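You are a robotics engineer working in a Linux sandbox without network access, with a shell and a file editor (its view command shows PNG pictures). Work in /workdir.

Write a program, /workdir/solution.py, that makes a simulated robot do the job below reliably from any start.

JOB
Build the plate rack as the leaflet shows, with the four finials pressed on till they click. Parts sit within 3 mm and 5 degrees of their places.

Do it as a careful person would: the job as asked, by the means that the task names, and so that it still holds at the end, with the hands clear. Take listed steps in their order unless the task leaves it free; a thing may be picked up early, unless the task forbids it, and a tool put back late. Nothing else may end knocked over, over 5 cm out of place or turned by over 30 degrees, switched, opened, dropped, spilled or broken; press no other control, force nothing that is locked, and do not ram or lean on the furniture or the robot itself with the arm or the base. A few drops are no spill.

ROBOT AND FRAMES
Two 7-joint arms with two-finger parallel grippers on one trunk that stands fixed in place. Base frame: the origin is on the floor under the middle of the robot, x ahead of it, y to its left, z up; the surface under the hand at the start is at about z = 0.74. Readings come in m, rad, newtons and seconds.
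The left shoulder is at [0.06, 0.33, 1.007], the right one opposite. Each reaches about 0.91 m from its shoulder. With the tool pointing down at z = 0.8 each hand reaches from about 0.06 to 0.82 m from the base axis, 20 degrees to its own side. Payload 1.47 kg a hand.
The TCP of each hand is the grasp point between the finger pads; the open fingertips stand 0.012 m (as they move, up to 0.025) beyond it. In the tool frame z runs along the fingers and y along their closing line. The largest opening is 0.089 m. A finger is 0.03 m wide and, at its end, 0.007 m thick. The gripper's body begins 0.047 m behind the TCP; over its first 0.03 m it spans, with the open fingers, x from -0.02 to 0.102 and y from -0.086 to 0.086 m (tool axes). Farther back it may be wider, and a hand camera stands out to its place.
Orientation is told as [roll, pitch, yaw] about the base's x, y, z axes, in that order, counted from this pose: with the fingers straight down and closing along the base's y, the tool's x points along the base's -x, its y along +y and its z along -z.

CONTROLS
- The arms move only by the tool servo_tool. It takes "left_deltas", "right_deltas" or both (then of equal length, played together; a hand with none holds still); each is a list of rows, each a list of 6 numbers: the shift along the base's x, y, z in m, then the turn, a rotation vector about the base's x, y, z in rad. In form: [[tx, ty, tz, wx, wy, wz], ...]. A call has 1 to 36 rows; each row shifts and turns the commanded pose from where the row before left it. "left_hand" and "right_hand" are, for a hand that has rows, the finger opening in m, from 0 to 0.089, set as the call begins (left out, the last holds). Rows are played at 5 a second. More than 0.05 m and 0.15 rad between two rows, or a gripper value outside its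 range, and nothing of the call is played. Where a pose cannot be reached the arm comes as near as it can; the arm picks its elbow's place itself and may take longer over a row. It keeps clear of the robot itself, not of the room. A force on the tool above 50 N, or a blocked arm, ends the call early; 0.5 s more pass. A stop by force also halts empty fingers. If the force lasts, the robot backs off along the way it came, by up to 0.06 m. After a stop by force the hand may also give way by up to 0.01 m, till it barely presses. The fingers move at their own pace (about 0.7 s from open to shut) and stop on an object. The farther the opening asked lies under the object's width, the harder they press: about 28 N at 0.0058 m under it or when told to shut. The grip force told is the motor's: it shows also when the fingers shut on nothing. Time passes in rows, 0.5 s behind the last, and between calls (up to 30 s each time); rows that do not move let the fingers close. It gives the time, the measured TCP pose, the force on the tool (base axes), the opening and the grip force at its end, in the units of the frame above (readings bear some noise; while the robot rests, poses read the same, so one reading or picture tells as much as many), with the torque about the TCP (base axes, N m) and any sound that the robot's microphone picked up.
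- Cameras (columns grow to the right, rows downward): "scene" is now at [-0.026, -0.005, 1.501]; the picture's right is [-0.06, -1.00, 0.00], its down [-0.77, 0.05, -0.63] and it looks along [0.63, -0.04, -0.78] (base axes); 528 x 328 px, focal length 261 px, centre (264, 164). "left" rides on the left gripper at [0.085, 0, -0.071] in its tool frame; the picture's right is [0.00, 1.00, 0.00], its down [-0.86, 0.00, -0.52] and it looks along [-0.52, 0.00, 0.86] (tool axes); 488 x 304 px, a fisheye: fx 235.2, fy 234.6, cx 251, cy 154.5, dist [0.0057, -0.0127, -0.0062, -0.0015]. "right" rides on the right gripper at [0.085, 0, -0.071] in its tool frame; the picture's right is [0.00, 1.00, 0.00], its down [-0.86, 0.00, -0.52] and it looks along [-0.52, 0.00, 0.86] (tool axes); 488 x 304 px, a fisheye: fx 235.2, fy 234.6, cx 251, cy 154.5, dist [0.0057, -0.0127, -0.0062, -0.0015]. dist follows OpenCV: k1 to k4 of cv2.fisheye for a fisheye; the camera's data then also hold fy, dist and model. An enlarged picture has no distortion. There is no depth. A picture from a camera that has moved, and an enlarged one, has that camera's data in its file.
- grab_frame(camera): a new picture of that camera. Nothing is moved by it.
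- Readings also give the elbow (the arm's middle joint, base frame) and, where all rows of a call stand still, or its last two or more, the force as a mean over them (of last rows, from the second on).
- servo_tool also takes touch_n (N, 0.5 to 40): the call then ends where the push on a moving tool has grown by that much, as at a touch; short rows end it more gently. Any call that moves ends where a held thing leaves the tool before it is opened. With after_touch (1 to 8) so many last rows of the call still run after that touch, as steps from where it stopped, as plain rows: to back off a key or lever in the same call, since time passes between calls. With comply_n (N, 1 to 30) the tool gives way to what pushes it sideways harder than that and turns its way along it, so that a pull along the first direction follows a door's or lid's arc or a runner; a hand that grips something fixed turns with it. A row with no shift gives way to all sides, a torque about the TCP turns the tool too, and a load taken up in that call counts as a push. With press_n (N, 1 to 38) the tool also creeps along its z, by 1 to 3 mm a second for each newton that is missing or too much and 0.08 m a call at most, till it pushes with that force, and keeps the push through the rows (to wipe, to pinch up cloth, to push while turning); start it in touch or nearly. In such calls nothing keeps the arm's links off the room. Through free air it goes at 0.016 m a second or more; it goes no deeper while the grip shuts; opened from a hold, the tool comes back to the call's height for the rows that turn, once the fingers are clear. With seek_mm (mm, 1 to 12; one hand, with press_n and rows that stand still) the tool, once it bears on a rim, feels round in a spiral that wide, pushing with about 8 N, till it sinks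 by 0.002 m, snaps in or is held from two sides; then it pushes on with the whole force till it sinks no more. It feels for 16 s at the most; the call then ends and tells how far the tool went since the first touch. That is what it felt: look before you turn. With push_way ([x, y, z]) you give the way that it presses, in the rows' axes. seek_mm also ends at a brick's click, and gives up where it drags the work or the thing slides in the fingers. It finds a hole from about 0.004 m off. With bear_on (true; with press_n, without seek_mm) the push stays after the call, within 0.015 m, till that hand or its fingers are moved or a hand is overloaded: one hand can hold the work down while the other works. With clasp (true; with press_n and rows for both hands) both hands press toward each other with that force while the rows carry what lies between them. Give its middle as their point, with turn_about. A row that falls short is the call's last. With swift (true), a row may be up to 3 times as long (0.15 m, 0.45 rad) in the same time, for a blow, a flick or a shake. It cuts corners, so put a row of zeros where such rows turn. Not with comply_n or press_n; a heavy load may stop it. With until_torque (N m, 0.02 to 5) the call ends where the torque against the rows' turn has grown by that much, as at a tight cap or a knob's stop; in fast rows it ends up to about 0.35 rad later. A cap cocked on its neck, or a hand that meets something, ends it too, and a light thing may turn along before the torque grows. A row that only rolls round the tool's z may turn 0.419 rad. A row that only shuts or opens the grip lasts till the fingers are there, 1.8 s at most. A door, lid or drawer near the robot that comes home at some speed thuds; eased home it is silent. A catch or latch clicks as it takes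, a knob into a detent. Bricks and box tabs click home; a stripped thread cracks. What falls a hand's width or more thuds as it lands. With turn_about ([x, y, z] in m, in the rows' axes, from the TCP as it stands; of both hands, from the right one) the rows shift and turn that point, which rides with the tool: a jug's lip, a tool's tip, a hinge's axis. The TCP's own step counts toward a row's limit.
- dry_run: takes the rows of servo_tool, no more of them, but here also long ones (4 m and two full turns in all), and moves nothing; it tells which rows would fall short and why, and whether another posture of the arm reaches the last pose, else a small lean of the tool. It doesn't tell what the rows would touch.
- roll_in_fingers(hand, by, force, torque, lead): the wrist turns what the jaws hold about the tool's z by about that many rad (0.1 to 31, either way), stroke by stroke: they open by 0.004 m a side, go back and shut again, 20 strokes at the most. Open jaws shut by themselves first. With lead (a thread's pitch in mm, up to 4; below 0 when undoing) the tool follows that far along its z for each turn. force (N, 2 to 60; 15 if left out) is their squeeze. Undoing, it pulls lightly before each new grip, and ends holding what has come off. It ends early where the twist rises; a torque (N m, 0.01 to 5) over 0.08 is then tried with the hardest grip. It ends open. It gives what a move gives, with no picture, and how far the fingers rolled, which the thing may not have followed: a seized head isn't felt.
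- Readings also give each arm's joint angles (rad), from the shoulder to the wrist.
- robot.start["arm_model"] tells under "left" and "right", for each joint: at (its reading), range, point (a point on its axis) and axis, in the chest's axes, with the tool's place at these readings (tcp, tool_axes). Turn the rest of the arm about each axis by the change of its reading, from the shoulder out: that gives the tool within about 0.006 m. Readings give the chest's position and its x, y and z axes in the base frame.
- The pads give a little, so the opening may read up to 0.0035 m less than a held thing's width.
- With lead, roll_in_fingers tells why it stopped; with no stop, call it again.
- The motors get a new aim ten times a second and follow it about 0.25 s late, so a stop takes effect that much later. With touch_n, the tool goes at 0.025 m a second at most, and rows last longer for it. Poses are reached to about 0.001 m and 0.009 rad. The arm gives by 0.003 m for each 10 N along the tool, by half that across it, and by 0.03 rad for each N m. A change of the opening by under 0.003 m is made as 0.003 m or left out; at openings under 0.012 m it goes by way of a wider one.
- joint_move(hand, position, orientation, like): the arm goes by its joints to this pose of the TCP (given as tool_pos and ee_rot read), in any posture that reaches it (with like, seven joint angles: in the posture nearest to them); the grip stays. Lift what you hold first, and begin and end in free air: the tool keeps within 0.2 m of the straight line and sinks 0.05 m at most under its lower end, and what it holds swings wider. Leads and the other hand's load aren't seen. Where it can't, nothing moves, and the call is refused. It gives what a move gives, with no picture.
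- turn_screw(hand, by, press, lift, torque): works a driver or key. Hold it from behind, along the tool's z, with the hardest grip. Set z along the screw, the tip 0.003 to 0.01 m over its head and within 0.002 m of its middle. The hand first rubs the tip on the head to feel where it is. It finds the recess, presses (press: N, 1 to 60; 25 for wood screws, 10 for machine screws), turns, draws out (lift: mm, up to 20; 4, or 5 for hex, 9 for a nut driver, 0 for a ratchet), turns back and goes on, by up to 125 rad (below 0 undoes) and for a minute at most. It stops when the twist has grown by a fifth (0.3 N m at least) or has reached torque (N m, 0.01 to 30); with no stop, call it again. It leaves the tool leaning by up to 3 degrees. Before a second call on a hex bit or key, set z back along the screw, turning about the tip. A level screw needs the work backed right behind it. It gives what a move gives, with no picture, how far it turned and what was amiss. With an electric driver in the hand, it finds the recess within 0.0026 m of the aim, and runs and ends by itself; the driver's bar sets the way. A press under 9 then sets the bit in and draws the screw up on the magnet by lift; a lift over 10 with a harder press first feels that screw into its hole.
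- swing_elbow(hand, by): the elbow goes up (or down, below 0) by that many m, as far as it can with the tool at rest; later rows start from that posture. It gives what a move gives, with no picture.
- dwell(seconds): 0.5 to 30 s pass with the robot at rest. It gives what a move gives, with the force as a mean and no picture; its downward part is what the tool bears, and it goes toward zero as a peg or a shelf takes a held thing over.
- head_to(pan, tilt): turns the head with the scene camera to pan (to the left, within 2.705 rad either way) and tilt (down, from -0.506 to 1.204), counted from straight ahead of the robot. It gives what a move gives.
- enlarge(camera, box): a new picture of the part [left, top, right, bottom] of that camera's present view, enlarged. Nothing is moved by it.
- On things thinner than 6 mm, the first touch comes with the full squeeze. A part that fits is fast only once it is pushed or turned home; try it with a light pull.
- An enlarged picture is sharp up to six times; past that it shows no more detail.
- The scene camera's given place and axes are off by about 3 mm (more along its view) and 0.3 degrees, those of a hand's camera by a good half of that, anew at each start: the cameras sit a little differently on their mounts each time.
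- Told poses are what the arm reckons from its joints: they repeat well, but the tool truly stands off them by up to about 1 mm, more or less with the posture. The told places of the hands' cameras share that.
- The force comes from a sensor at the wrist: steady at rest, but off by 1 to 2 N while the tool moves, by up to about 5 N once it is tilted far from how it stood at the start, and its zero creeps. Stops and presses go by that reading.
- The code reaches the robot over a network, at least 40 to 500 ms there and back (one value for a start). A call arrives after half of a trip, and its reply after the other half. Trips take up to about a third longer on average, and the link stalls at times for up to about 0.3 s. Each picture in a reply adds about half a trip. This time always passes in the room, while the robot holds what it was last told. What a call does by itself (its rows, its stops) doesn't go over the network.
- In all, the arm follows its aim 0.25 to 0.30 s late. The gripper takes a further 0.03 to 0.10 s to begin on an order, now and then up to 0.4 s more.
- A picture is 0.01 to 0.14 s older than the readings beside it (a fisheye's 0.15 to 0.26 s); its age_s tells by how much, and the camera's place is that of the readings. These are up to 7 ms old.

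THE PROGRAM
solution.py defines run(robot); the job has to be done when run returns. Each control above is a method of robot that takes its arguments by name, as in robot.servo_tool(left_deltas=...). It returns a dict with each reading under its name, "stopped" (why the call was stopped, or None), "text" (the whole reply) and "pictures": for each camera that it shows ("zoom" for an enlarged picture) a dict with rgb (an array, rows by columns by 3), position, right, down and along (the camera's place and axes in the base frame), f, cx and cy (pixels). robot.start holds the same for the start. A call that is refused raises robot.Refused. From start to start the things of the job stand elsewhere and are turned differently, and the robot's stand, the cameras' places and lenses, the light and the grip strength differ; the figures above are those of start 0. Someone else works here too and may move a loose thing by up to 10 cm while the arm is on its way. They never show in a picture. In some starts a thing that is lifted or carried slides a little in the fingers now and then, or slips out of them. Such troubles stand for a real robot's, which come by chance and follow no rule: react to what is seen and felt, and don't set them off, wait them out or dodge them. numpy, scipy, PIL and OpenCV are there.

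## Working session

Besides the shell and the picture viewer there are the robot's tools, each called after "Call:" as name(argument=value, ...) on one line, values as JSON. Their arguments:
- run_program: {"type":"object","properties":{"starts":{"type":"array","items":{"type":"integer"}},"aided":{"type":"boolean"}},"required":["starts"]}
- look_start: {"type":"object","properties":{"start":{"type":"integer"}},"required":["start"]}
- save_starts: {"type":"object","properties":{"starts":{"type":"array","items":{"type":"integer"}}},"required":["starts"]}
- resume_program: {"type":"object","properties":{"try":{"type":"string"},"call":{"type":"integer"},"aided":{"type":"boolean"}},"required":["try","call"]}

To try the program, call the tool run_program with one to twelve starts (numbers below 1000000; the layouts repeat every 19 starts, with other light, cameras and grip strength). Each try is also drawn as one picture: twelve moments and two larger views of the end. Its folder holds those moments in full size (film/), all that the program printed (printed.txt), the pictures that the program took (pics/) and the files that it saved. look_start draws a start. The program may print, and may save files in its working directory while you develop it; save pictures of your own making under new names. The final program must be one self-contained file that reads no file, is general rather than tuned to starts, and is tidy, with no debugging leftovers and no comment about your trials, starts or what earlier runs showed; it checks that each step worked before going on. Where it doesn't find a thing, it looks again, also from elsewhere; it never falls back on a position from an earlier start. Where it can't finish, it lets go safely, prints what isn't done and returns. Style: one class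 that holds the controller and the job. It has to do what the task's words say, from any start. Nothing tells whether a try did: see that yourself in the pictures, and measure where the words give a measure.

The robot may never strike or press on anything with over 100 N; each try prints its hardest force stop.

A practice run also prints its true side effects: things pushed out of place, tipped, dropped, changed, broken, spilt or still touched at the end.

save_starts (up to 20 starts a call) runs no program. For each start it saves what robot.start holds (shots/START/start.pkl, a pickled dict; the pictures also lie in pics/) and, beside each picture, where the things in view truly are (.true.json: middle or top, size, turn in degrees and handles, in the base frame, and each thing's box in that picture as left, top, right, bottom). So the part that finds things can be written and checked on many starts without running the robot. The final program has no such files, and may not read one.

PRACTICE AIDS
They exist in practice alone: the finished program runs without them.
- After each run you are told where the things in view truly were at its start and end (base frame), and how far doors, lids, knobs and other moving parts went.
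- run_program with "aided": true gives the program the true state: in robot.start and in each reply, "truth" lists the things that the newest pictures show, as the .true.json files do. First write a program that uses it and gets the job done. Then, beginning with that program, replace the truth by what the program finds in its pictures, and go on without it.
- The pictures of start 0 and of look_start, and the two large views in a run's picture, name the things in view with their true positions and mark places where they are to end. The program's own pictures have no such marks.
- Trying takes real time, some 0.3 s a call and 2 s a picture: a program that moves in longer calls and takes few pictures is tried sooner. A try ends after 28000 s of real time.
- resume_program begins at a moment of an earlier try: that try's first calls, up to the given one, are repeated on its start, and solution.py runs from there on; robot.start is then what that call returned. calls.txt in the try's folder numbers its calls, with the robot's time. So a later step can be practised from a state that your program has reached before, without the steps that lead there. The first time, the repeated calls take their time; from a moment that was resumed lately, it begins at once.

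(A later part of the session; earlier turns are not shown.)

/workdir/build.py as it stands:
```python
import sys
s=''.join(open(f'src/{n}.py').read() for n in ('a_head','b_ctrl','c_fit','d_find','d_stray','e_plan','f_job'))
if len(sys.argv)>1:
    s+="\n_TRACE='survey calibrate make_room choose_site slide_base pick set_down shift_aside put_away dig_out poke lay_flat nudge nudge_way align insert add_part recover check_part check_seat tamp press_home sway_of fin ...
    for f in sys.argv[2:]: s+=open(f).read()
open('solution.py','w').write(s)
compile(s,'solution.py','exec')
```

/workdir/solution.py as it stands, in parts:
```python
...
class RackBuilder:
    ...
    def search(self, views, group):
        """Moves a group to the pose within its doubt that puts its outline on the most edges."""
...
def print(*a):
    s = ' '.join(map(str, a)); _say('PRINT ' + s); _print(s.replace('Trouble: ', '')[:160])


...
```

Call:
run_program(starts=[141,142,143,144,145,146], aided=true)

```text
start 141: the program ran to its end; ended at 1496 s after 859 calls; force stops 0; side effects: none; picture: runs/033_start141/film.png
truly, at the start (base frame, m): plate rack base middle [0.634, 0.025, 0.751], turned -96.0 degrees; corner post middle [0.603, 0.369, 0.818], turned -90.0 degrees; corner post middle [0.603, 0.323, 0.818], turned -90.0 degrees; corner post middle [0.603, 0.277, 0.818], turned -90.0 degrees; corner post middle [0.603, 0.231, 0.818], turned -90.0 degrees; dowel middle [0.555, 0.369, 0.804], turned -90.0 degrees; dowel middle [0.555, 0.323, 0.804], turned -90.0 degrees; dowel middle [0.555, 0.277, 0.804], turned -90.0 degrees; dowel middle [0.555, 0.231, 0.804], turned -90.0 degrees; dowel middle [0.507, 0.369, 0.804], turned -90.0 degrees; dowel middle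 [0.507, 0.323, 0.804], turned -90.0 degrees; dowel middle [0.507, 0.277, 0.804], turned -90.0 degrees; dowel middle [0.507, 0.231, 0.804], turned -90.0 degrees; drilled top rail middle [0.584, -0.216, 0.76], turned -6.0 degrees; walnut cap strip middle [0.612, -0.335, 0.756], turned 3.0 degrees; drilled top rail middle [0.615, -0.281, 0.76], turned 0.0 degrees
truly, at the end (base frame, m): plate rack base middle [0.635, 0.025, 0.751], turned -96.0 degrees; corner post middle [0.598, 0.153, 0.814], turned -112.0 degrees; corner post middle [0.573, -0.095, 0.814], turned -130.0 degrees; corner post middle [0.698, 0.144, 0.814], turned -100.0 degrees; corner post middle [0.673, -0.105, 0.814], turned -115.0 degrees; dowel middle [0.593, 0.104, 0.805], turned -119.0 degrees; dowel middle [0.588, 0.054, 0.805], turned -117.0 degrees; dowel middle [0.583, 0.004, 0.805], turned -115.0 degrees; dowel middle [0.578, -0.045, 0.805], turned -114.0 degrees; dowel middle [0.693, 0.094, 0.805], turned -114.0 degrees; dowel middle [0.687, 0.044, 0.805], turned -105.0 degrees; dowel middle [0.683, -0.005, 0.805], turned -117.0 degrees; dowel middle [0.677, -0.055, 0.805], turned -118.0 degrees; drilled top rail middle [0.586, 0.029, 0.855], turned 84.0 degrees; walnut cap strip middle [0.685, 0.019, 0.867], turned 84.0 degrees; drilled top rail middle [0.685, 0.019, 0.855], turned 84.0 degrees
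a finial is not where it was seen.
The rack is built.
real 3177 cpu 110 MB 354

start 142: the program ran to its end; ended at 1317 s after 949 calls; force stops 0; side effects: none; picture: runs/033_start142/film.png
truly, at the start (base frame, m): plate rack base middle [0.751, 0.117, 0.751], turned -88.0 degrees; corner post middle [0.753, 0.469, 0.818], turned -90.0 degrees; corner post middle [0.753, 0.423, 0.818], turned -90.0 degrees; corner post middle [0.753, 0.377, 0.818], turned -90.0 degrees; corner post middle [0.753, 0.331, 0.818], turned -90.0 degrees; dowel middle [0.705, 0.469, 0.804], turned -90.0 degrees; dowel middle [0.705, 0.423, 0.804], turned -90.0 degrees; dowel middle [0.705, 0.377, 0.804], turned -90.0 degrees; dowel middle [0.705, 0.331, 0.804], turned -90.0 degrees; dowel middle [0.657, 0.469, 0.804], turned -90.0 degrees; dowel middle [0.657, 0.423, 0.804], turned -90.0 degrees; dowel middle [0.657, 0.377, 0.804], turned -90.0 degrees; dowel middle [0.657, 0.331, 0.804], turned -90.0 degrees; drilled top rail middle [0.781, -0.107, 0.76], turned 167.0 degrees; walnut cap strip middle [0.768, -0.247, 0.756], turned -1.0 degrees; drilled top rail middle [0.765, -0.181, 0.76], turned 0.0 degrees
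truly, at the end (base frame, m): plate rack base middle [0.563, 0.103, 0.751], turned -88.0 degrees; corner post middle [0.509, 0.225, 0.814], turned -114.0 degrees; corner post middle [0.518, -0.024, 0.814], turned -135.0 degrees; corner post middle [0.608, 0.229, 0.814], turned -104.0 degrees; corner post middle [0.618, -0.02, 0.814], turned -122.0 degrees; dowel middle [0.511, 0.176, 0.805], turned -121.0 degrees; dowel middle [0.512, 0.126, 0.805], turned -123.0 degrees; dowel middle [0.514, 0.076, 0.805], turned -124.0 degrees; dowel middle [0.516, 0.026, 0.805], turned -124.0 degrees; dowel middle [0.61, 0.18, 0.805], turned -117.0 degrees; dowel middle [0.612, 0.13, 0.805], turned -120.0 degrees; dowel middle [0.614, 0.08, 0.805], turned -123.0 degrees; dowel middle [0.616, 0.03, 0.805], turned -118.0 degrees; drilled top rail middle [0.514, 0.101, 0.855], turned -88.0 degrees; walnut cap strip middle [0.613, 0.104, 0.867], turned 92.0 degrees; drilled top rail middle [0.613, 0.104, 0.855], turned 92.0 degrees
The rack is built.
real 2817 cpu 102 MB 311

start 143: the program ran to its end; ended at 1565 s after 986 calls; force stops 0; side effects: none; picture: runs/033_start143/film.png
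truly, at the start (base frame, m): plate rack base middle [0.703, 0.132, 0.751], turned -77.0 degrees; corner post middle [0.703, 0.469, 0.818], turned -90.0 degrees; corner post middle [0.703, 0.423, 0.818], turned -90.0 degrees; corner post middle [0.703, 0.377, 0.818], turned -90.0 degrees; corner post middle [0.703, 0.331, 0.818], turned -90.0 degrees; dowel middle [0.655, 0.469, 0.804], turned -90.0 degrees; dowel middle [0.655, 0.423, 0.804], turned -90.0 degrees; dowel middle [0.655, 0.377, 0.804], turned -90.0 degrees; dowel middle [0.655, 0.331, 0.804], turned -90.0 degrees; dowel middle [0.607, 0.469, 0.804], turned -90.0 degrees; dowel middle [0.607, 0.423, 0.804], turned -90.0 degrees; dowel middle [0.607, 0.377, 0.804], turned -90.0 degrees; dowel middle [0.607, 0.331, 0.804], turned -90.0 degrees; drilled top rail middle [0.715, -0.123, 0.76], turned 0.0 degrees; walnut cap strip middle [0.715, -0.239, 0.756], turned 0.0 degrees; drilled top rail middle [0.635, -0.192, 0.76], turned 180.0 degrees
truly, at the end (base frame, m): plate rack base middle [0.569, 0.075, 0.751], turned -78.0 degrees; corner post middle [0.493, 0.186, 0.814], turned -120.0 degrees; corner post middle [0.547, -0.058, 0.814], turned -137.0 degrees; corner post middle [0.591, 0.208, 0.814], turned -107.0 degrees; corner post middle [0.645, -0.036, 0.814], turned -122.0 degrees; dowel middle [0.504, 0.137, 0.806], turned -126.0 degrees; dowel middle [0.515, 0.089, 0.805], turned -128.0 degrees; dowel middle [0.526, 0.04, 0.806], turned -129.0 degrees; dowel middle [0.537, -0.009, 0.805], turned -126.0 degrees; dowel middle [0.602, 0.159, 0.805], turned -121.0 degrees; dowel middle [0.612, 0.11, 0.805], turned -122.0 degrees; dowel middle [0.623, 0.061, 0.805], turned -123.0 degrees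; dowel middle [0.634, 0.013, 0.805], turned -119.0 degrees; drilled top rail middle [0.618, 0.086, 0.855], turned 102.0 degrees; walnut cap strip middle [0.618, 0.086, 0.867], turned 102.0 degrees; drilled top rail middle [0.521, 0.064, 0.855], turned -78.0 degrees
a strip slipped out of the fingers.
The rack is built.
real 3234 cpu 116 MB 367

start 144: the program ran to its end; ended at 1478 s after 953 calls; force stops 0; side effects: none; picture: runs/033_start144/film.png
truly, at the start (base frame, m): plate rack base middle [0.714, 0.164, 0.751], turned 93.0 degrees; corner post middle [0.653, 0.519, 0.818], turned -90.0 degrees; corner post middle [0.653, 0.473, 0.818], turned -90.0 degrees; corner post middle [0.653, 0.427, 0.818], turned -90.0 degrees; corner post middle [0.653, 0.381, 0.818], turned -90.0 degrees; dowel middle [0.605, 0.519, 0.804], turned -90.0 degrees; dowel middle [0.605, 0.473, 0.804], turned -90.0 degrees; dowel middle [0.605, 0.427, 0.804], turned -90.0 degrees; dowel middle [0.605, 0.381, 0.804], turned -90.0 degrees; dowel middle [0.557, 0.519, 0.804], turned -90.0 degrees; dowel middle [0.557, 0.473, 0.804], turned -90.0 degrees; dowel middle [0.557, 0.427, 0.804], turned -90.0 degrees; dowel middle [0.557, 0.381, 0.804], turned -90.0 degrees; drilled top rail middle [0.665, -0.073, 0.76], turned 0.0 degrees; walnut cap strip middle [0.665, -0.189, 0.756], turned 0.0 degrees; drilled top rail middle [0.665, -0.131, 0.76], turned 0.0 degrees
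truly, at the end (base frame, m): plate rack base middle [0.554, 0.123, 0.751], turned 93.0 degrees; corner post middle [0.498, 0.245, 0.814], turned -119.0 degrees; corner post middle [0.511, -0.005, 0.814], turned -141.0 degrees; corner post middle [0.598, 0.25, 0.814], turned -107.0 degrees; corner post middle [0.611, 0.0, 0.814], turned -126.0 degrees; dowel middle [0.501, 0.195, 0.805], turned -125.0 degrees; dowel middle [0.503, 0.145, 0.805], turned -127.0 degrees; dowel middle [0.506, 0.095, 0.805], turned -128.0 degrees; dowel middle [0.508, 0.045, 0.805], turned -129.0 degrees; dowel middle [0.6, 0.2, 0.805], turned -124.0 degrees; dowel middle [0.603, 0.15, 0.805], turned -124.0 degrees; dowel middle [0.606, 0.1, 0.805], turned -123.0 degrees; dowel middle [0.608, 0.05, 0.805], turned -125.0 degrees; drilled top rail middle [0.505, 0.12, 0.855], turned 93.0 degrees; walnut cap strip middle [0.505, 0.12, 0.867], turned 93.0 degrees; drilled top rail middle [0.605, 0.125, 0.855], turned 93.0 degrees
the fingers did not close on a finial.
The rack is built.
real 3071 cpu 123 MB 365

start 145: the program ran to its end; ended at 1572 s after 997 calls; force stops 0; side effects: none; picture: runs/033_start145/film.png
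truly, at the start (base frame, m): plate rack base middle [0.707, -0.01, 0.751], turned -69.0 degrees; corner post middle [0.653, 0.319, 0.818], turned -90.0 degrees; corner post middle [0.653, 0.273, 0.818], turned -90.0 degrees; corner post middle [0.653, 0.227, 0.818], turned -90.0 degrees; corner post middle [0.653, 0.181, 0.818], turned -90.0 degrees; dowel middle [0.605, 0.319, 0.804], turned -90.0 degrees; dowel middle [0.605, 0.273, 0.804], turned -90.0 degrees; dowel middle [0.605, 0.227, 0.804], turned -90.0 degrees; dowel middle [0.605, 0.181, 0.804], turned -90.0 degrees; dowel middle [0.557, 0.319, 0.804], turned -90.0 degrees; dowel middle [0.557, 0.273, 0.804], turned -90.0 degrees; dowel middle [0.557, 0.227, 0.804], turned -90.0 degrees; dowel middle [0.557, 0.181, 0.804], turned -90.0 degrees; drilled top rail middle [0.665, -0.273, 0.76], turned 0.0 degrees; walnut cap strip middle [0.668, -0.381, 0.756], turned -3.0 degrees; drilled top rail middle [0.665, -0.331, 0.76], turned 0.0 degrees
truly, at the end (base frame, m): plate rack base middle [0.54, -0.071, 0.751], turned -69.0 degrees; corner post middle [0.448, 0.027, 0.814], turned -121.0 degrees; corner post middle [0.539, -0.206, 0.814], turned -131.0 degrees; corner post middle [0.541, 0.063, 0.814], turned -109.0 degrees; corner post middle [0.632, -0.17, 0.814], turned -117.0 degrees; dowel middle [0.466, -0.02, 0.805], turned -85.0 degrees; dowel middle [0.485, -0.066, 0.805], turned -126.0 degrees; dowel middle [0.503, -0.113, 0.805], turned -124.0 degrees; dowel middle [0.521, -0.159, 0.805], turned -170.0 degrees; dowel middle [0.559, 0.017, 0.805], turned -120.0 degrees; dowel middle [0.577, -0.03, 0.805], turned -118.0 degrees; dowel middle [0.596, -0.077, 0.805], turned -114.0 degrees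; dowel middle [0.614, -0.123, 0.805], turned -115.0 degrees; drilled top rail middle [0.587, -0.053, 0.855], turned 111.0 degrees; walnut cap strip middle [0.587, -0.053, 0.867], turned 111.0 degrees; drilled top rail middle [0.494, -0.09, 0.855], turned 111.0 degrees
a dowel slipped out of the fingers.
a dowel slipped out of the fingers.
The rack is built.
real 3179 cpu 130 MB 420

start 146: the program ran to its end; ended at 1493 s after 927 calls; force stops 0; side effects: none; picture: runs/033_start146/film.png
truly, at the start (base frame, m): plate rack base middle [0.62, 0.117, 0.751], turned -87.0 degrees; corner post middle [0.603, 0.469, 0.818], turned -90.0 degrees; corner post middle [0.603, 0.423, 0.818], turned -90.0 degrees; corner post middle [0.603, 0.377, 0.818], turned -90.0 degrees; corner post middle [0.603, 0.331, 0.818], turned -90.0 degrees; dowel middle [0.555, 0.469, 0.804], turned -90.0 degrees; dowel middle [0.555, 0.423, 0.804], turned -90.0 degrees; dowel middle [0.555, 0.377, 0.804], turned -90.0 degrees; dowel middle [0.555, 0.331, 0.804], turned -90.0 degrees; dowel middle [0.507, 0.469, 0.804], turned -90.0 degrees; dowel middle [0.507, 0.423, 0.804], turned -90.0 degrees; dowel middle [0.507, 0.377, 0.804], turned -90.0 degrees; dowel middle [0.507, 0.331, 0.804], turned -90.0 degrees; drilled top rail middle [0.593, -0.108, 0.76], turned -165.0 degrees; walnut cap strip middle [0.615, -0.239, 0.756], turned 0.0 degrees; drilled top rail middle [0.688, -0.187, 0.76], turned 0.0 degrees
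truly, at the end (base frame, m): plate rack base middle [0.58, 0.092, 0.751], turned -87.0 degrees; corner post middle [0.523, 0.214, 0.814], turned -119.0 degrees; corner post middle [0.538, -0.036, 0.814], turned -138.0 degrees; corner post middle [0.623, 0.22, 0.814], turned -106.0 degrees; corner post middle [0.638, -0.03, 0.814], turned -122.0 degrees; dowel middle [0.526, 0.164, 0.805], turned -124.0 degrees; dowel middle [0.529, 0.114, 0.805], turned -125.0 degrees; dowel middle [0.532, 0.064, 0.805], turned -125.0 degrees; dowel middle [0.535, 0.014, 0.805], turned -124.0 degrees; dowel middle [0.625, 0.17, 0.805], turned -119.0 degrees; dowel middle [0.628, 0.12, 0.805], turned -122.0 degrees; dowel middle [0.631, 0.07, 0.805], turned -125.0 degrees; dowel middle [0.634, 0.021, 0.805], turned -118.0 degrees; drilled top rail middle [0.63, 0.095, 0.855], turned 94.0 degrees; walnut cap strip middle [0.63, 0.095, 0.867], turned 94.0 degrees; drilled top rail middle [0.531, 0.089, 0.855], turned 93.0 degrees
the fingers did not close on a strip.
The rack is built.
real 3171 cpu 116 MB 375
```

```bash
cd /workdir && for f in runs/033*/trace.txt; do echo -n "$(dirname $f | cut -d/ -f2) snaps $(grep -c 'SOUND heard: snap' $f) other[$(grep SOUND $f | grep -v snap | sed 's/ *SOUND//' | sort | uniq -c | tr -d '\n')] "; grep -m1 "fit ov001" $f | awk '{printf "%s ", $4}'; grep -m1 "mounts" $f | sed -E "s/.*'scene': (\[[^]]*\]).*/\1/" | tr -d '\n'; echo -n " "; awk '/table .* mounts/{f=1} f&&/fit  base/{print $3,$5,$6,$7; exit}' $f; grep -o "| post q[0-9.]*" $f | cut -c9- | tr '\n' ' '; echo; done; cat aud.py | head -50
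```

```text
033_start141 snaps 4 other[] q1.00 [0.4, 0.2, 0.6, -0.2, 0.2, 1.4] q1.00 d[ 0. 0.1
0.81 0.83 0.58 0.68 0.88 0.63 
033_start142 snaps 4 other[] q1.00 [1.7, -0.1, 0.8, 2.1, 5.9, -0.9] q1.00 d[ 0. -0.1
0.65 0.84 0.64 0.67 0.82 0.65 
033_start143 snaps 4 other[] q1.00 [-1.9, -0.8, 1.6, 1.9, -4.3, -2.0] q1.00 d[-0.1 0.5 0.
0.73 0.82 0.68 0.77 0.87 0.73 
033_start144 snaps 4 other[] q1.00 [1.4, 0.4, -4.6, 0.1, 3.1, 2.4] q1.00 d[ 0.1 -0.3
0.69 0.82 0.67 0.79 0.84 0.65 
033_start145 snaps 4 other[      1  heard: thud      1  heard: thud, thud] q1.00 [0.1, -0.2, -2.5, -0.5, 0.8, -0.5] q0.99 d[ 0.1 0.
0.70 0.83 0.68 0.82 0.81 0.75 
033_start146 snaps 4 other[] q1.00 [0.4, 1.3, -1.2, -3.3, 0.4, 1.4] q1.00 d[ 0. 0.
0.64 0.83 0.62 0.71 0.79 0.64 
import glob,re,numpy as np,collections
P=lambda d:(len(d),np.percentile(d,[0,1,5,50,95,99,100]).round(1).tolist())
D=collections.defaultdict(list)
call=re.compile(r'\s*#\d+ (\w) n\d+ \S* *\[(\S+) (\S+) (\S+) h\S+ t(\S+)\] F\[ *(\S+) +(\S+) +(\S+) *\]')
for f in sorted(glob.glob('runs/02[0-9]_start*/trace.txt')):
    L=open(f).read().split('\n'); kind=None; snaps=0; fin=0
    for i,l in enumerate(L):
        m=re.match(r'\s*check_seat (\w+)@',l)
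        if m:
            g=re.search(r'q(\S+) n(\d+) d\[ *(\S+) +(\S+) +(\S+) +(\S+) +(\S+) +(\S+) *\]',L[i+2])
            if g:
                D['seat dz '+m.group(1)].append(abs(float(g.group(5)))+125*abs(float(g.group(7)))/1000*(m.group(1) in('rail','strip'))); D['seat q100 '+m.group(1)].append(100*float(g.group(1)))
            if m.group(1)=='finial':
                j=i
                while not L[j].lstrip().startswith('insert'): j-=1
                if not any('snap' in k for k in L[j:i]): print('no snap',f,i)
            if m.group(1)=='dowel':
                z=float(re.search(r'@\[\S+ \S+ (\S+)',l).group(1)); D['dowel short'].append(1000*(z-table-.008))
        m=re.match(r'\s*table (\S+)',l)
        if m: table=float(m.group(1)); D['table'].append(1000*(table-.74))
        if 'heard: snap' in l:
            for k in L[i+1:i+4]:
                c=call.match(k)
                if c:
                    D['snap F'].append(float(c.group(8)))
                    j=i
                    while not re.match(r'\s*(tamp|=\[)',L[j]): j-=1
                    if 'tamp' in L[j]: D['snap tamp dz'].append(1000*(float(c.group(4))-table-.161-.0243))
                    else: D['snap hand dz'].append(1000*(float(c.group(4))-float(L[j].split()[2])))
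                    break
for k in sorted(D): print(k,P(D[k]))
```

```bash
cd /workdir && for p in "033_start144 did.not.close" "033_start146 did.not.close" "033_start141 not.where.it"; do set -- $p; echo "== $1"; n=$(grep -n "$2" runs/$1/trace.txt | head -1 | cut -d: -f1); sed -n "$((n-14)),${n}p" runs/$1/trace.txt | cut -c1-175; done
```

```text
== 033_start144
    #882 l n1  [0.5103 -0.0053 0.9040 h-36.3 t-0.3] F[0.5 0.4 0.7] o0.0339 j[0.4, 0.4, 0.2, 1.7, -0.1]  
    #883 l n5  [0.5104 -0.0050 0.9291 h-36.3 t-0.3] F[0.3 0.7 0.3] o0.0339 j[0.4, 0.3, 0.2, 1.7, -0.1]  
    check_seat finial@[0.5103 -0.0051 0.8706 y92.8 l0.0] t=1350
      fit ov175 base q0.89 n1025 d[-0.  -0.2  0.   0.  -0.   0.2]
      fit ov176 finial q0.86 n86 d[-0.   0.1 -0.3 -0.1  0.2  0. ]
add_part finial t=1350
  pick finial@[0.4694 0.4195 0.7396 y-0.0 l0.0] [0.4981 0.2446 0.8706 y92.8 l0.0] plan(left c=0.00 o=0.045 w=0.025 take=[0.0000 0.0000 0.0327 h12.3 t0.0]) t=1350
    #886 l n18  [0.4699 0.4198 0.8229 h12.5 t0.0] F[0.6 0.6 0.8] o0.0447 j[-0.0, 0.1, -0.2, 2.4, 0.0]  
    check_part left finial@[0.4694 0.4195 0.7396 y-0.0 l0.0] t=1356
      fit ov177 finial q0.92 n89 d[ 0.3  0.5 -0.   0.   0.   0. ]
    #888 l n2  [0.4701 0.4200 0.8124 h12.5 t-0.1] F[0.4 0.5 0.6] o0.0447 j[-0.0, 0.1, -0.2, 2.4, 0.0]  
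    #889 l n11 T3.5 [0.4703 0.4201 0.7723 h12.5 t-0.1] F[0.4 0.6 0.6] o0.0447 j[-0.1, 0.2, -0.2, 2.4, 0.1]  
    #890 l n1  [0.4704 0.4201 0.7725 h12.5 t0.0] F[0.5 0.5 0.7] o0.0 j[-0.1, 0.2, -0.2, 2.4, 0.1]  
    #891 l n1  [0.4704 0.4201 0.7725 h12.5 t-0.1] F[0.6 0.6 0.7] o0.0447 j[-0.1, 0.2, -0.2, 2.4, 0.1]  
PRINT Trouble: the fingers did not close on a finial.
== 033_start146
      fit ov114 strip q0.99 n216 d[-0.1 -0.1 -0.6  0.2  1.   0. ]
add_part strip t=1217
  shift_aside strip@[0.5471 -0.3334 0.7503 y167.7 l42.9] t=1217
    pick strip@[0.5471 -0.3334 0.7503 y167.7 l42.9] [0.5429 -0.3900 0.7404 y0.0 l0.0] plan(right c=0.09 o=0.048 w=0.028 take=[0.0600 0.0000 0.0232 h180.0 t-0.0]) t=1217
      #780 r n22  [0.4872 -0.3249 0.8143 h-12.5 t0.2] F[-0.9  0.3  0.5] o0.048 j[0.1, 0.1, -0.0, 2.4, 0.0]  
      #781 r n3  [0.4886 -0.3224 0.8135 h-12.5 t0.2] F[-0.8  0.2  0.5] o0.048 j[0.1, 0.1, -0.0, 2.4, 0.0]  
      check_part right strip@[0.5471 -0.3334 0.7503 y167.7 l42.9] t=1226
        fit ov115 strip q0.87 n205 d[-0.4 -0.2 -0.2 -1.   2.4  3.3]
      #784 r n1  [0.4889 -0.3225 0.8042 h-12.5 t0.2] F[-0.8  0.3  0.4] o0.048 j[0.1, 0.1, -0.0, 2.4, 0.0]  
      WORD stopped in row 11 (right hand): the force on the tool changed by as much as was asked; the commanded pose now lies on the row's line, as far along as 
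      #785 r n11 T3.5 [0.4880 -0.3227 0.7634 h-12.5 t0.1] F[-1.1  0.5  1. ] o0.048 j[0.1, 0.3, -0.0, 2.4, 0.0] STOP 11 (righttouch 
      #786 r n1  [0.4882 -0.3228 0.7643 h-12.5 t0.2] F[-0.8  0.3  0.3] o0.048 j[0.1, 0.2, -0.0, 2.4, 0.0]  
      #787 r n1  [0.4882 -0.3230 0.7652 h-12.4 t0.2] F[-1.3 -0.7  3.5] o0.008 j[0.1, 0.2, -0.0, 2.4, 0.0]  
      #788 r n1  [0.4880 -0.3229 0.7651 h-12.4 t0.1] F[-0.8  0.3  0.3] o0.0472 j[0.1, 0.2, -0.0, 2.4, 0.0]  
PRINT Trouble: the fingers did not close on a strip.
== 033_start141
        SOUND heard: snap
        #789 r n2  [0.6749 -0.1053 0.9263 h20.4 t0.0] F[-0.6 -0.8 20. ] o0.0 j[0.1, 0.7, 0.4, 1.2, -0.3]  
        #790 r n5  [0.6754 -0.1054 0.9263 h20.4 t-0.2] F[-0.4 -0.4  1.2] o0.0 j[0.1, 0.7, 0.4, 1.2, -0.3]  
        #791 r n3  [0.6754 -0.1058 0.9381 h19.9 t-0.2] F[-0.3 -0.1  0.4] o0.0 j[0.1, 0.7, 0.4, 1.1, -0.3]  
    check_seat finial@[0.6730 -0.1056 0.8720 y84.3 l0.0] t=1341
      fit ov120 base q0.85 n962 d[-0.2 -0.3 -0.   0.  -0.   0.5]
      fit ov121 finial q0.86 n56 d[ 0.   0.1 -1.2 -0.1  0.1 -0. ]
add_part finial t=1341
  pick finial@[0.3715 -0.0024 0.7412 y-0.0 l0.0] [0.5986 0.1528 0.8722 y84.3 l0.0] plan(left c=0.05 o=0.045 w=0.025 take=[0.0000 -0.0000 0.0327 h-46.9 t0.0]) t=1341
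    #794 r n20  [0.2499 -0.5593 1.0500 h-28.5 t0.0] F[0.  0.1 0.5] o0.0 j[-0.6, -0.6, -0.2, 2.4, -0.1]  
    #795 l n18  [0.3703 -0.0040 0.8241 h-47.3 t0.0] F[-0.1 -0.5  0.5] o0.0448 j[0.4, 0.2, 0.4, 2.3, -0.1]  
    #796 l n3  [0.3722 -0.0012 0.8242 h-46.7 t0.0] F[-0.1  0.1  0.4] o0.0448 j[0.4, 0.2, 0.4, 2.3, -0.1]  
    check_part left finial@[0.3715 -0.0024 0.7412 y-0.0 l0.0] t=1354
      fit ov122 finial q0.01 n88 d[ 3.1  3.1  0.   0.  -0.   0. ]
PRINT Trouble: a finial is not where it was seen.
```

```bash
cd /workdir && python3 build.py && wc -l solution.py && sed -n 1,135p solution.py && grep -n "#" solution.py | sed -n 1,200p | awk -F: '$1>135' | cut -c1-150
```

```text
2482 solution.py
"""Builds the plate rack: posts, rails, dowels, cap strips and finials, in the leaflet's order.

The head camera finds the parts. Their outlines are then fitted in close pictures, before each
grasp, in the hand and against the rack. Every step is felt, checked, and repeated if it failed.
Lengths are in metres. A pose is a 4x4 matrix in the robot's base frame; a part's own frame has
its origin in the middle of its underside, z up and x along its length.
"""
import contextlib
import functools
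import itertools
from types import SimpleNamespace

import cv2
import numpy as np
from scipy.spatial.transform import Rotation

TABLE = 0.74
UP = np.array([0.0, 0.0, 1.0])
SIDE = {'left': 1, 'right': -1}
SHOULDER = {hand: np.array([0.06, 0.33 * side, 1.007]) for hand, side in SIDE.items()}
TOOL_AT_REST = np.diag([-1.0, 1.0, -1.0])
JOINTS_AT_REST = [-0.9, -0.6, 0.0, 2.35, 0.0, 1.4, -0.4]
# Above this height over the table nothing stands, not even a dowel on top of the rack.
HEADROOM = 0.27
# For each solid of a hand: how finely its surface is sampled, and the room that it is given.
HAND_MESH = np.array([6, 6, 6, 6, 10, 10, 11, 11, 13, 20, 11, 11, 11]) / 1000
HAND_ROOM = np.array([0, 0, 0, 0, 0, 0, 2, 2, 5, 5, 2, 5, 5]) / 1000

# Boards: length, width, thickness, then their holes and the holes' chamfer.
BORE = 0.0067
PITCHES = (-0.125, -0.075, -0.025, 0.025, 0.075, 0.125)
ROWS = (-0.05, 0.05)
BOARDS = {
    'base': ((0.29, 0.144, 0.022), list(itertools.product(PITCHES, ROWS)), 0.002),
    'rail': ((0.29, 0.028, 0.016), [(x, 0.0) for x in PITCHES], 0.0015),
    'strip': ((0.29, 0.028, 0.008), [(-0.125, 0.0), (0.125, 0.0)], 0.0015),
    'holder': ((0.19, 0.15, 0.026), [], 0.0),
    'batten': ((0.226, 0.016, 0.012), [], 0.0),
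    'leaflet': ((0.44, 0.01, 0.31), [], 0.0),
}
# Turned parts: radius and height along the profile, from the foot up.
TURNED = {kind: np.array(profile) / 1000 for kind, profile in {
    'dowel': [(4.85, 0), (6.35, 1.5), (6.35, 113.5), (4.85, 115)],
    'post': [(4.85, 0), (6.35, 1.5), (6.35, 14), (12, 14), (12, 33), (9.35, 38), (11.2, 56.5),
             (9.35, 75), (12, 80), (12, 99), (6.35, 99), (6.35, 130.5), (4.85, 132)],
    'finial': [(11.2, 0), (11.2, 10), (12.3, 14.5), (11.5, 21), (7.4, 27), (0.5, 30)],
}.items()}
# The same as stacks of cylinders (radius, from, to), for clearance and for what hides what.
STACKS = {
    'dowel': [(0.00635, 0.0, 0.115)],
    'post': [(0.00635, 0.0, 0.132), (0.012, 0.014, 0.033), (0.01, 0.033, 0.08),
             (0.012, 0.08, 0.099)],
    'finial': [(0.011, 0.0, 0.022), (0.0075, 0.022, 0.027)],
}
WIDTH = {'post': 0.0127, 'dowel': 0.0127, 'finial': 0.0246, 'rail': 0.028, 'strip': 0.028}
THINNEST = {'post': 0.008, 'dowel': 0.00635, 'finial': 0.01, 'rail': 0.008, 'strip': 0.004}
REVERSIBLE = ('dowel', 'rail', 'strip')
# Where a turned part can be gripped from the side: height, width, cost, angles to its axis.
SIDE_GRIPS = {
    'dowel': [(level, 0.0127, cost, (0.8, 1.1, 1.3, 1.57)) for level, cost in
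              ((0.095, 0.0), (0.07, 0.1), (0.045, 0.2))],
    'post': [(0.116, 0.0127, 0.0, (0.8, 1.1, 1.3, 1.57)), (0.086, 0.024, 0.2, (1.1, 1.3, 1.57)),
             (0.022, 0.024, 0.4, (1.57, 2.0))],
    'finial': [(0.0145, 0.0246, 0.0, (1.15, 1.57, 2.0))],
}

COLOUR = {'base': 'wood', 'post': 'wood', 'rail': 'wood', 'dowel': 'wood', 'strip': 'walnut',
          'finial': 'walnut', 'holder': 'orange', 'batten': 'orange', 'leaflet': 'paper'}
TOW_OPENING = 0.043
# The heights over a grasp at which the hand's way down is checked.
DESCENT = (0.003, 0.02, 0.05)

# Where each part belongs, in the base's frame, in the leaflet's order.
SLOTS = {
    'post': [(x, y, 0.008) for x in (-0.125, 0.125) for y in ROWS],
    'rail': [(0.0, y, 0.107) for y in ROWS],
    'dowel': [(x, y, 0.008) for x in PITCHES[1:-1] for y in ROWS],
    'strip': [(0.0, y, 0.123) for y in ROWS],
    'finial': [(x, y, 0.131) for x in (-0.125, 0.125) for y in ROWS],
}
# How far above its place a part first meets the rack.
ENTRY = {'post': 0.014, 'rail': 0.033, 'dowel': 0.115, 'strip': 0.017, 'finial': 0.009}
# Where the pegs wait, in the holder's frame.
POCKETS = [(kind, (x, y, z)) for kind, y, z in
           (('dowel', -0.048, 0.006), ('dowel', 0.0, 0.006), ('post', 0.048, 0.012))
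           for x in (0.069, 0.023, -0.023, -0.069)]

# How far a camera may sit from its told place (shift, turn): as mounted, and once measured.
MOUNT_DOUBT = {'scene': np.array([3, 3, 6, 5, 5, 5]) / 1000,
               'left': np.array([2, 2, 3, 3, 3, 3]) / 1000,
               'right': np.array([2, 2, 3, 3, 3, 3]) / 1000}
MOUNT_PLAY = {camera: np.array([0.6, 0.6, 0.6, 1, 1, 1]) / 1000 for camera in MOUNT_DOUBT}
FIXED = 1e-5
# Doubts about a hold: its slide and swing, the rack's shift, and the share of outline to be found.
SURE_HOLD = (0.0015, 0.025, 0.0015, 0.5)
SHOWN_HOLD = (0.0015, 0.06, 0.0015, 0.65)
SLID_HOLD = (0.006, 0.15, 0.006, 0.5)
KNOWN_HOLDS = [(0.0003, 0.001, shift, 0.0) for shift in (0.0015, 0.006)]

# The map of the table: rows along x, columns along y.
CELL = 0.002
MAP_X, MAP_Y = np.arange(0.15, 1.1, CELL), np.arange(-0.8, 0.8, CELL)


def turn(vector):
    """Rotation matrix of a rotation vector."""
    return Rotation.from_rotvec(vector).as_matrix()


def pose(position=(0, 0, 0), rotation=None):
    matrix = np.eye(4)
    matrix[:3, 3] = position
    if rotation is not None:
        matrix[:3, :3] = rotation
    return matrix


def squared(frame):
    """The pose with rounding errors taken out of its axes."""
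    return pose(frame[:3, 3], Rotation.from_matrix(frame[:3, :3]).as_matrix())


def upright(position, yaw=0.0):
    return pose(position, turn(yaw * UP))


def inverse(frame):
    return np.linalg.inv(frame)


def apply(frame, points):
    return np.asarray(points) @ frame[:3, :3].T + frame[:3, 3]


def twist(step):
554:    # ------------------------------------------------------------------ moving
675:    # ------------------------------------------------------------------ taking pictures
720:    # ------------------------------------------------------------------ fitting outlines
795:            # The pose as it was believed stays in the race to the end.
911:    # ------------------------------------------------------------------ finding things
1179:    # ------------------------------------------------------------------ finding parts that fell
1188:        # The leaflet's print is masked, but not its foot, against which parts come to rest.
1271:            # Wood on wood gives little promise, so the base's top is tried all over.
1376:                # The rails hide the base from all sides but straight above.
1438:    # ------------------------------------------------------------------ planning
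1506:        # In a tight place the hand may have to go along its fingers, or draw its load out lengthwise.
1532:        # A lying peg may be taken askew, for the closing jaws swing it round.
1590:        # Lengthwise between the rails the hand has little play, so those ways are tried most finely.
1650:            # A bar on its edge is let go past its tipping point, so that it falls flat.
1734:        # What would roll away under the fingers is only pushed from behind.
1767:        # A long part follows the probe only lengthwise or crosswise.
1827:    # ------------------------------------------------------------------ getting ready
1842:        # The base may leave the table in this fit, since the head camera's distance is in doubt.
1927:    # ------------------------------------------------------------------ handling parts
1955:        # Of the part's equivalent frames, the model keeps the one that is to meet the goal.
2165:        # The hand rises until the fingers could shut over the part.
2263:        # Only a part that a light push has got into the mouth of its hole may be pushed hard.
2267:            # A dowel that has entered is never drawn back, for it would carry the rail off.
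2296:            # The arm gives sideways under load; this keeps the fingertips on their line.
2332:        # The fingers take the top along once it slides under them.
2335:        # The last press aims well past the seat, so that it ends on the full force or on a click.
2345:    # ------------------------------------------------------------------ the job
```

```bash
cd /workdir && python3 - <<'E'
import ast,re
s=open('solution.py').read(); t=ast.parse(s)
print('long lines',[i+1 for i,l in enumerate(s.split('\n')) if len(l)>110])
names=[n.name for n in ast.walk(t) if isinstance(n,ast.FunctionDef)]
consts=[x.id for n in t.body if isinstance(n,ast.Assign) for tg in n.targets for x in ast.walk(tg) if isinstance(x,ast.Name)]
print('unused',[n for n in names+consts if len(re.findall(r'\b'+n+r'\b',s))<2])
print('classes',[n.name for n in ast.walk(t) if isinstance(n,ast.ClassDef)])
print('suspect',[(i+1,l.strip()[:90]) for i,l in enumerate(s.split('\n')) if re.search(r'truth|open\(|pickle|imwrite|debug|TODO|trial|\bsleep\b|start \d|print\(',l)])
attrs=set(re.findall(r'self\.(\w+) =',s)); print('attrs set only',[a for a in attrs if len(re.findall(r'self\.'+a+r'\b',s))<2])
E
python3 -m pyflakes solution.py 2>&1 | head
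```

```text
long lines []
unused ['__init__']
classes ['RackBuilder']
suspect [(2430, "print(f'Trouble: {trouble}.')"), (2459, 'print(f\'The rack is not finished: {trouble}. Still to be fitted: {left or "nothing"}.\')'), (2465, "print(f'Trouble: {more}.')"), (2476, "print('The rack is built.')")]
attrs set only []
python3.13: No module named pyflakes
```

```bash
cd /workdir && cp solution.py final_candidate1.py && md5sum solution.py
```

```text
a949b4bee8a05f8d622fc5a1a4291f55  solution.py
```

Call:
run_program(starts=[204,205,206,207,208,209])

```text
start 204: the program ran to its end; ended at 1419 s after 988 calls; force stops 0; side effects: none; picture: runs/034_start204/film.png
truly, at the start (base frame, m): plate rack base middle [0.729, -0.037, 0.751], turned 78.0 degrees; corner post middle [0.653, 0.369, 0.818], turned -90.0 degrees; corner post middle [0.653, 0.323, 0.818], turned -90.0 degrees; corner post middle [0.653, 0.277, 0.818], turned -90.0 degrees; corner post middle [0.653, 0.231, 0.818], turned -90.0 degrees; dowel middle [0.605, 0.369, 0.804], turned -90.0 degrees; dowel middle [0.605, 0.323, 0.804], turned -90.0 degrees; dowel middle [0.605, 0.277, 0.804], turned -90.0 degrees; dowel middle [0.605, 0.231, 0.804], turned -90.0 degrees; dowel middle [0.557, 0.369, 0.804], turned -90.0 degrees; dowel middle [0.557, 0.323, 0.804], turned -90.0 degrees; dowel middle [0.557, 0.277, 0.804], turned -90.0 degrees; dowel middle [0.557, 0.231, 0.804], turned -90.0 degrees; drilled top rail middle [0.665, -0.223, 0.76], turned 0.0 degrees; walnut cap strip middle [0.667, -0.34, 0.756], turned 4.0 degrees; drilled top rail middle [0.665, -0.281, 0.76], turned 0.0 degrees
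truly, at the end (base frame, m): plate rack base middle [0.628, -0.022, 0.751], turned 79.0 degrees; corner post middle [0.604, 0.111, 0.814], turned -120.0 degrees; corner post middle [0.554, -0.135, 0.814], turned -133.0 degrees; corner post middle [0.702, 0.091, 0.814], turned -105.0 degrees; corner post middle [0.652, -0.154, 0.814], turned -119.0 degrees; dowel middle [0.593, 0.061, 0.805], turned -128.0 degrees; dowel middle [0.583, 0.012, 0.805], turned -107.0 degrees; dowel middle [0.574, -0.036, 0.805], turned -118.0 degrees; dowel middle [0.564, -0.086, 0.805], turned -119.0 degrees; dowel middle [0.692, 0.042, 0.805], turned -121.0 degrees; dowel middle [0.682, -0.007, 0.805], turned -116.0 degrees; dowel middle [0.672, -0.056, 0.805], turned -118.0 degrees; dowel middle [0.662, -0.105, 0.805], turned -121.0 degrees; drilled top rail middle [0.579, -0.012, 0.855], turned 79.0 degrees; walnut cap strip middle [0.677, -0.032, 0.867], turned 79.0 degrees; drilled top rail middle [0.677, -0.032, 0.855], turned 79.0 degrees
Trouble: the fingers did not close on a strip.
The rack is built.

start 205: the program ran to its end; ended at 1499 s after 932 calls; force stops 0; side effects: none; picture: runs/034_start205/film.png
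truly, at the start (base frame, m): plate rack base middle [0.62, 0.115, 0.751], turned 92.0 degrees; corner post middle [0.603, 0.519, 0.818], turned -90.0 degrees; corner post middle [0.603, 0.473, 0.818], turned -90.0 degrees; corner post middle [0.603, 0.427, 0.818], turned -90.0 degrees; corner post middle [0.603, 0.381, 0.818], turned -90.0 degrees; dowel middle [0.555, 0.519, 0.804], turned -90.0 degrees; dowel middle [0.555, 0.473, 0.804], turned -90.0 degrees; dowel middle [0.555, 0.427, 0.804], turned -90.0 degrees; dowel middle [0.555, 0.381, 0.804], turned -90.0 degrees; dowel middle [0.507, 0.519, 0.804], turned -90.0 degrees; dowel middle [0.507, 0.473, 0.804], turned -90.0 degrees; dowel middle [0.507, 0.427, 0.804], turned -90.0 degrees; dowel middle [0.507, 0.381, 0.804], turned -90.0 degrees; drilled top rail middle [0.615, -0.073, 0.76], turned 0.0 degrees; walnut cap strip middle [0.612, -0.195, 0.756], turned 2.0 degrees; drilled top rail middle [0.491, -0.131, 0.758], turned -4.0 degrees
truly, at the end (base frame, m): plate rack base middle [0.52, 0.159, 0.751], turned 92.0 degrees; corner post middle [0.467, 0.282, 0.814], turned -116.0 degrees; corner post middle [0.475, 0.032, 0.814], turned -141.0 degrees; corner post middle [0.567, 0.285, 0.814], turned -104.0 degrees; corner post middle [0.575, 0.035, 0.814], turned -124.0 degrees; dowel middle [0.468, 0.232, 0.805], turned -124.0 degrees; dowel middle [0.47, 0.182, 0.805], turned -125.0 degrees; dowel middle [0.472, 0.132, 0.805], turned -127.0 degrees; dowel middle [0.473, 0.082, 0.805], turned -128.0 degrees; dowel middle [0.568, 0.235, 0.805], turned -124.0 degrees; dowel middle [0.57, 0.185, 0.805], turned -123.0 degrees; dowel middle [0.571, 0.135, 0.805], turned -123.0 degrees; dowel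 middle [0.573, 0.085, 0.805], turned -124.0 degrees; drilled top rail middle [0.571, 0.16, 0.855], turned -88.0 degrees; walnut cap strip middle [0.47, 0.157, 0.867], turned 92.0 degrees; drilled top rail middle [0.471, 0.157, 0.855], turned -88.0 degrees
The rack is built.

start 206: the program ran to its end; ended at 1545 s after 990 calls; force stops 0; side effects: none; picture: runs/034_start206/film.png
truly, at the start (base frame, m): plate rack base middle [0.683, 0.094, 0.751], turned -88.0 degrees; corner post middle [0.703, 0.469, 0.818], turned -90.0 degrees; corner post middle [0.703, 0.423, 0.818], turned -90.0 degrees; corner post middle [0.703, 0.377, 0.818], turned -90.0 degrees; corner post middle [0.703, 0.331, 0.818], turned -90.0 degrees; dowel middle [0.655, 0.469, 0.804], turned -90.0 degrees; dowel middle [0.655, 0.423, 0.804], turned -90.0 degrees; dowel middle [0.655, 0.377, 0.804], turned -90.0 degrees; dowel middle [0.655, 0.331, 0.804], turned -90.0 degrees; dowel middle [0.607, 0.469, 0.804], turned -90.0 degrees; dowel middle [0.607, 0.423, 0.804], turned -90.0 degrees; dowel middle [0.607, 0.377, 0.804], turned -90.0 degrees; dowel middle [0.607, 0.331, 0.804], turned -90.0 degrees; drilled top rail middle [0.73, -0.144, 0.76], turned 6.0 degrees; walnut cap strip middle [0.754, -0.247, 0.756], turned 0.0 degrees; drilled top rail middle [0.527, -0.082, 0.748], turned -89.0 degrees
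truly, at the end (base frame, m): plate rack base middle [0.582, 0.08, 0.751], turned -88.0 degrees; corner post middle [0.529, 0.203, 0.814], turned -118.0 degrees; corner post middle [0.536, -0.047, 0.814], turned -141.0 degrees; corner post middle [0.628, 0.206, 0.814], turned -107.0 degrees; corner post middle [0.636, -0.044, 0.814], turned -123.0 degrees; dowel middle [0.53, 0.153, 0.805], turned -123.0 degrees; dowel middle [0.531, 0.103, 0.805], turned -125.0 degrees; dowel middle [0.533, 0.053, 0.806], turned -131.0 degrees; dowel middle [0.534, 0.003, 0.805], turned -124.0 degrees; dowel middle [0.629, 0.156, 0.805], turned -120.0 degrees; dowel middle [0.631, 0.106, 0.805], turned -122.0 degrees; dowel middle [0.633, 0.056, 0.805], turned -122.0 degrees; dowel middle [0.634, 0.006, 0.805], turned -119.0 degrees; drilled top rail middle [0.532, 0.078, 0.855], turned 92.0 degrees; walnut cap strip middle [0.632, 0.081, 0.867], turned 92.0 degrees; drilled top rail middle [0.632, 0.081, 0.855], turned -88.0 degrees
Trouble: a finial is not where it was seen.
Trouble: a strip slipped out of the fingers.
The rack is built.

start 207: the program ran to its end; ended at 1666 s after 1074 calls; force stops 0; side effects: none; picture: runs/034_start207/film.png
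truly, at the start (base frame, m): plate rack base middle [0.711, -0.004, 0.751], turned 70.0 degrees; corner post middle [0.653, 0.369, 0.818], turned -90.0 degrees; corner post middle [0.653, 0.323, 0.818], turned -90.0 degrees; corner post middle [0.653, 0.277, 0.818], turned -90.0 degrees; corner post middle [0.653, 0.231, 0.818], turned -90.0 degrees; dowel middle [0.605, 0.369, 0.804], turned -90.0 degrees; dowel middle [0.605, 0.323, 0.804], turned -90.0 degrees; dowel middle [0.605, 0.277, 0.804], turned -90.0 degrees; dowel middle [0.605, 0.231, 0.804], turned -90.0 degrees; dowel middle [0.557, 0.369, 0.804], turned -90.0 degrees; dowel middle [0.557, 0.323, 0.804], turned -90.0 degrees; dowel middle [0.557, 0.277, 0.804], turned -90.0 degrees; dowel middle [0.557, 0.231, 0.804], turned -90.0 degrees; drilled top rail middle [0.665, -0.223, 0.76], turned 0.0 degrees; walnut cap strip middle [0.664, -0.331, 0.756], turned 1.0 degrees; drilled top rail middle [0.665, -0.281, 0.76], turned 0.0 degrees
truly, at the end (base frame, m): plate rack base middle [0.611, -0.004, 0.751], turned 66.0 degrees; corner post middle [0.616, 0.131, 0.814], turned -114.0 degrees; corner post middle [0.515, -0.098, 0.814], turned -132.0 degrees; corner post middle [0.707, 0.09, 0.814], turned -105.0 degrees; corner post middle [0.607, -0.138, 0.814], turned -122.0 degrees; dowel middle [0.595, 0.085, 0.805], turned -119.0 degrees; dowel middle [0.575, 0.039, 0.805], turned -118.0 degrees; dowel middle [0.555, -0.007, 0.805], turned -118.0 degrees; dowel middle [0.535, -0.053, 0.805], turned -118.0 degrees; dowel middle [0.687, 0.045, 0.805], turned -120.0 degrees; dowel middle [0.667, -0.001, 0.805], turned -118.0 degrees; dowel middle [0.646, -0.047, 0.805], turned -115.0 degrees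; dowel middle [0.626, -0.093, 0.805], turned -117.0 degrees; drilled top rail middle [0.565, 0.016, 0.855], turned 66.0 degrees; walnut cap strip middle [0.566, 0.016, 0.867], turned 66.0 degrees; drilled top rail middle [0.656, -0.024, 0.855], turned 66.0 degrees
Trouble: the dowel does not go down.
The rack is built.

start 208: the program ran to its end; ended at 1441 s after 951 calls; force stops 0; side effects: none; picture: runs/034_start208/film.png
truly, at the start (base frame, m): plate rack base middle [0.75, 0.107, 0.751], turned -73.0 degrees; corner post middle [0.703, 0.469, 0.818], turned -90.0 degrees; corner post middle [0.703, 0.423, 0.818], turned -90.0 degrees; corner post middle [0.703, 0.377, 0.818], turned -90.0 degrees; corner post middle [0.703, 0.331, 0.818], turned -90.0 degrees; dowel middle [0.655, 0.469, 0.804], turned -90.0 degrees; dowel middle [0.655, 0.423, 0.804], turned -90.0 degrees; dowel middle [0.655, 0.377, 0.804], turned -90.0 degrees; dowel middle [0.655, 0.331, 0.804], turned -90.0 degrees; dowel middle [0.607, 0.469, 0.804], turned -90.0 degrees; dowel middle [0.607, 0.423, 0.804], turned -90.0 degrees; dowel middle [0.607, 0.377, 0.804], turned -90.0 degrees; dowel middle [0.607, 0.331, 0.804], turned -90.0 degrees; drilled top rail middle [0.661, -0.079, 0.754], turned 2.0 degrees; walnut cap strip middle [0.715, -0.239, 0.756], turned 0.0 degrees; drilled top rail middle [0.796, -0.18, 0.76], turned -6.0 degrees
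truly, at the end (base frame, m): plate rack base middle [0.527, 0.103, 0.751], turned -73.0 degrees; corner post middle [0.444, 0.208, 0.814], turned -121.0 degrees; corner post middle [0.516, -0.032, 0.814], turned -137.0 degrees; corner post middle [0.54, 0.236, 0.814], turned -106.0 degrees; corner post middle [0.611, -0.003, 0.814], turned -121.0 degrees; dowel middle [0.459, 0.16, 0.805], turned -126.0 degrees; dowel middle [0.472, 0.112, 0.805], turned -127.0 degrees; dowel middle [0.487, 0.064, 0.805], turned -130.0 degrees; dowel middle [0.501, 0.017, 0.805], turned -126.0 degrees; dowel middle [0.554, 0.189, 0.805], turned -119.0 degrees; dowel middle [0.568, 0.141, 0.806], turned -121.0 degrees; dowel middle [0.582, 0.093, 0.805], turned -123.0 degrees; dowel middle [0.596, 0.045, 0.805], turned -119.0 degrees; drilled top rail middle [0.48, 0.088, 0.855], turned 106.0 degrees; walnut cap strip middle [0.576, 0.117, 0.867], turned 106.0 degrees; drilled top rail middle [0.575, 0.117, 0.855], turned 107.0 degrees
The rack is built.

start 209: the program ran to its end; ended at 1981 s after 1115 calls; force stops 0; side effects: none; picture: runs/034_start209/film.png
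truly, at the start (base frame, m): plate rack base middle [0.694, 0.003, 0.751], turned -89.0 degrees; corner post middle [0.703, 0.369, 0.818], turned -90.0 degrees; corner post middle [0.703, 0.323, 0.818], turned -90.0 degrees; corner post middle [0.703, 0.277, 0.818], turned -90.0 degrees; corner post middle [0.703, 0.231, 0.818], turned -90.0 degrees; dowel middle [0.655, 0.369, 0.804], turned -90.0 degrees; dowel middle [0.655, 0.323, 0.804], turned -90.0 degrees; dowel middle [0.655, 0.277, 0.804], turned -90.0 degrees; dowel middle [0.655, 0.231, 0.804], turned -90.0 degrees; dowel middle [0.607, 0.369, 0.804], turned -90.0 degrees; dowel middle [0.607, 0.323, 0.804], turned -90.0 degrees; dowel middle [0.607, 0.277, 0.804], turned -90.0 degrees; dowel middle [0.607, 0.231, 0.804], turned -90.0 degrees; drilled top rail middle [0.715, -0.223, 0.76], turned 0.0 degrees; walnut cap strip middle [0.717, -0.327, 0.756], turned 1.0 degrees; drilled top rail middle [0.715, -0.281, 0.76], turned 0.0 degrees
truly, at the end (base frame, m): plate rack base middle [0.638, 0.002, 0.751], turned -89.0 degrees; corner post middle [0.587, 0.126, 0.814], turned -115.0 degrees; corner post middle [0.589, -0.124, 0.814], turned -130.0 degrees; corner post middle [0.687, 0.127, 0.814], turned -101.0 degrees; corner post middle [0.689, -0.123, 0.814], turned -118.0 degrees; dowel middle [0.587, 0.076, 0.806], turned -121.0 degrees; dowel middle [0.588, 0.026, 0.805], turned -119.0 degrees; dowel middle [0.588, -0.024, 0.805], turned -117.0 degrees; dowel middle [0.589, -0.074, 0.805], turned -118.0 degrees; dowel middle [0.687, 0.077, 0.805], turned -119.0 degrees; dowel middle [0.688, 0.027, 0.805], turned -116.0 degrees; dowel middle [0.688, -0.023, 0.805], turned -112.0 degrees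; dowel middle [0.689, -0.073, 0.805], turned -113.0 degrees; drilled top rail middle [0.688, 0.002, 0.855], turned 91.0 degrees; walnut cap strip middle [0.688, 0.002, 0.867], turned 91.0 degrees; drilled top rail middle [0.588, 0.001, 0.855], turned 91.0 degrees
The rack is built.
```

```bash
cd /workdir && md5sum solution.py; ls runs/034_start204 runs/034_start204/film; tail -5 runs/034_start204/calls.txt; ls runs/034_start204/pics | sort -n | tail -8; grep -il "snap" runs/034_start204/*.txt; ls runs/034_start204/pics | wc -l
```

```text
a949b4bee8a05f8d622fc5a1a4291f55  solution.py
runs/034_start204:
calls.txt
film
film.png
pics
printed.txt
solution.py

runs/034_start204/film:
00_0s.png
01_51s.png
02_107s.png
03_157s.png
04_247s.png
05_343s.png
06_527s.png
07_724s.png
08_891s.png
09_1041s.png
10_1241s.png
11_1419s.png
984 1407.9 s servo_tool
985 1408.0 s enlarge
986 1408.2 s enlarge
987 1413.8 s servo_tool
988 1418.6 s joint_move
1031_zoom.json
1031_zoom.png
1032_zoom.json
1032_zoom.png
1043_zoom.json
1043_zoom.png
1044_zoom.json
1044_zoom.png
422
```

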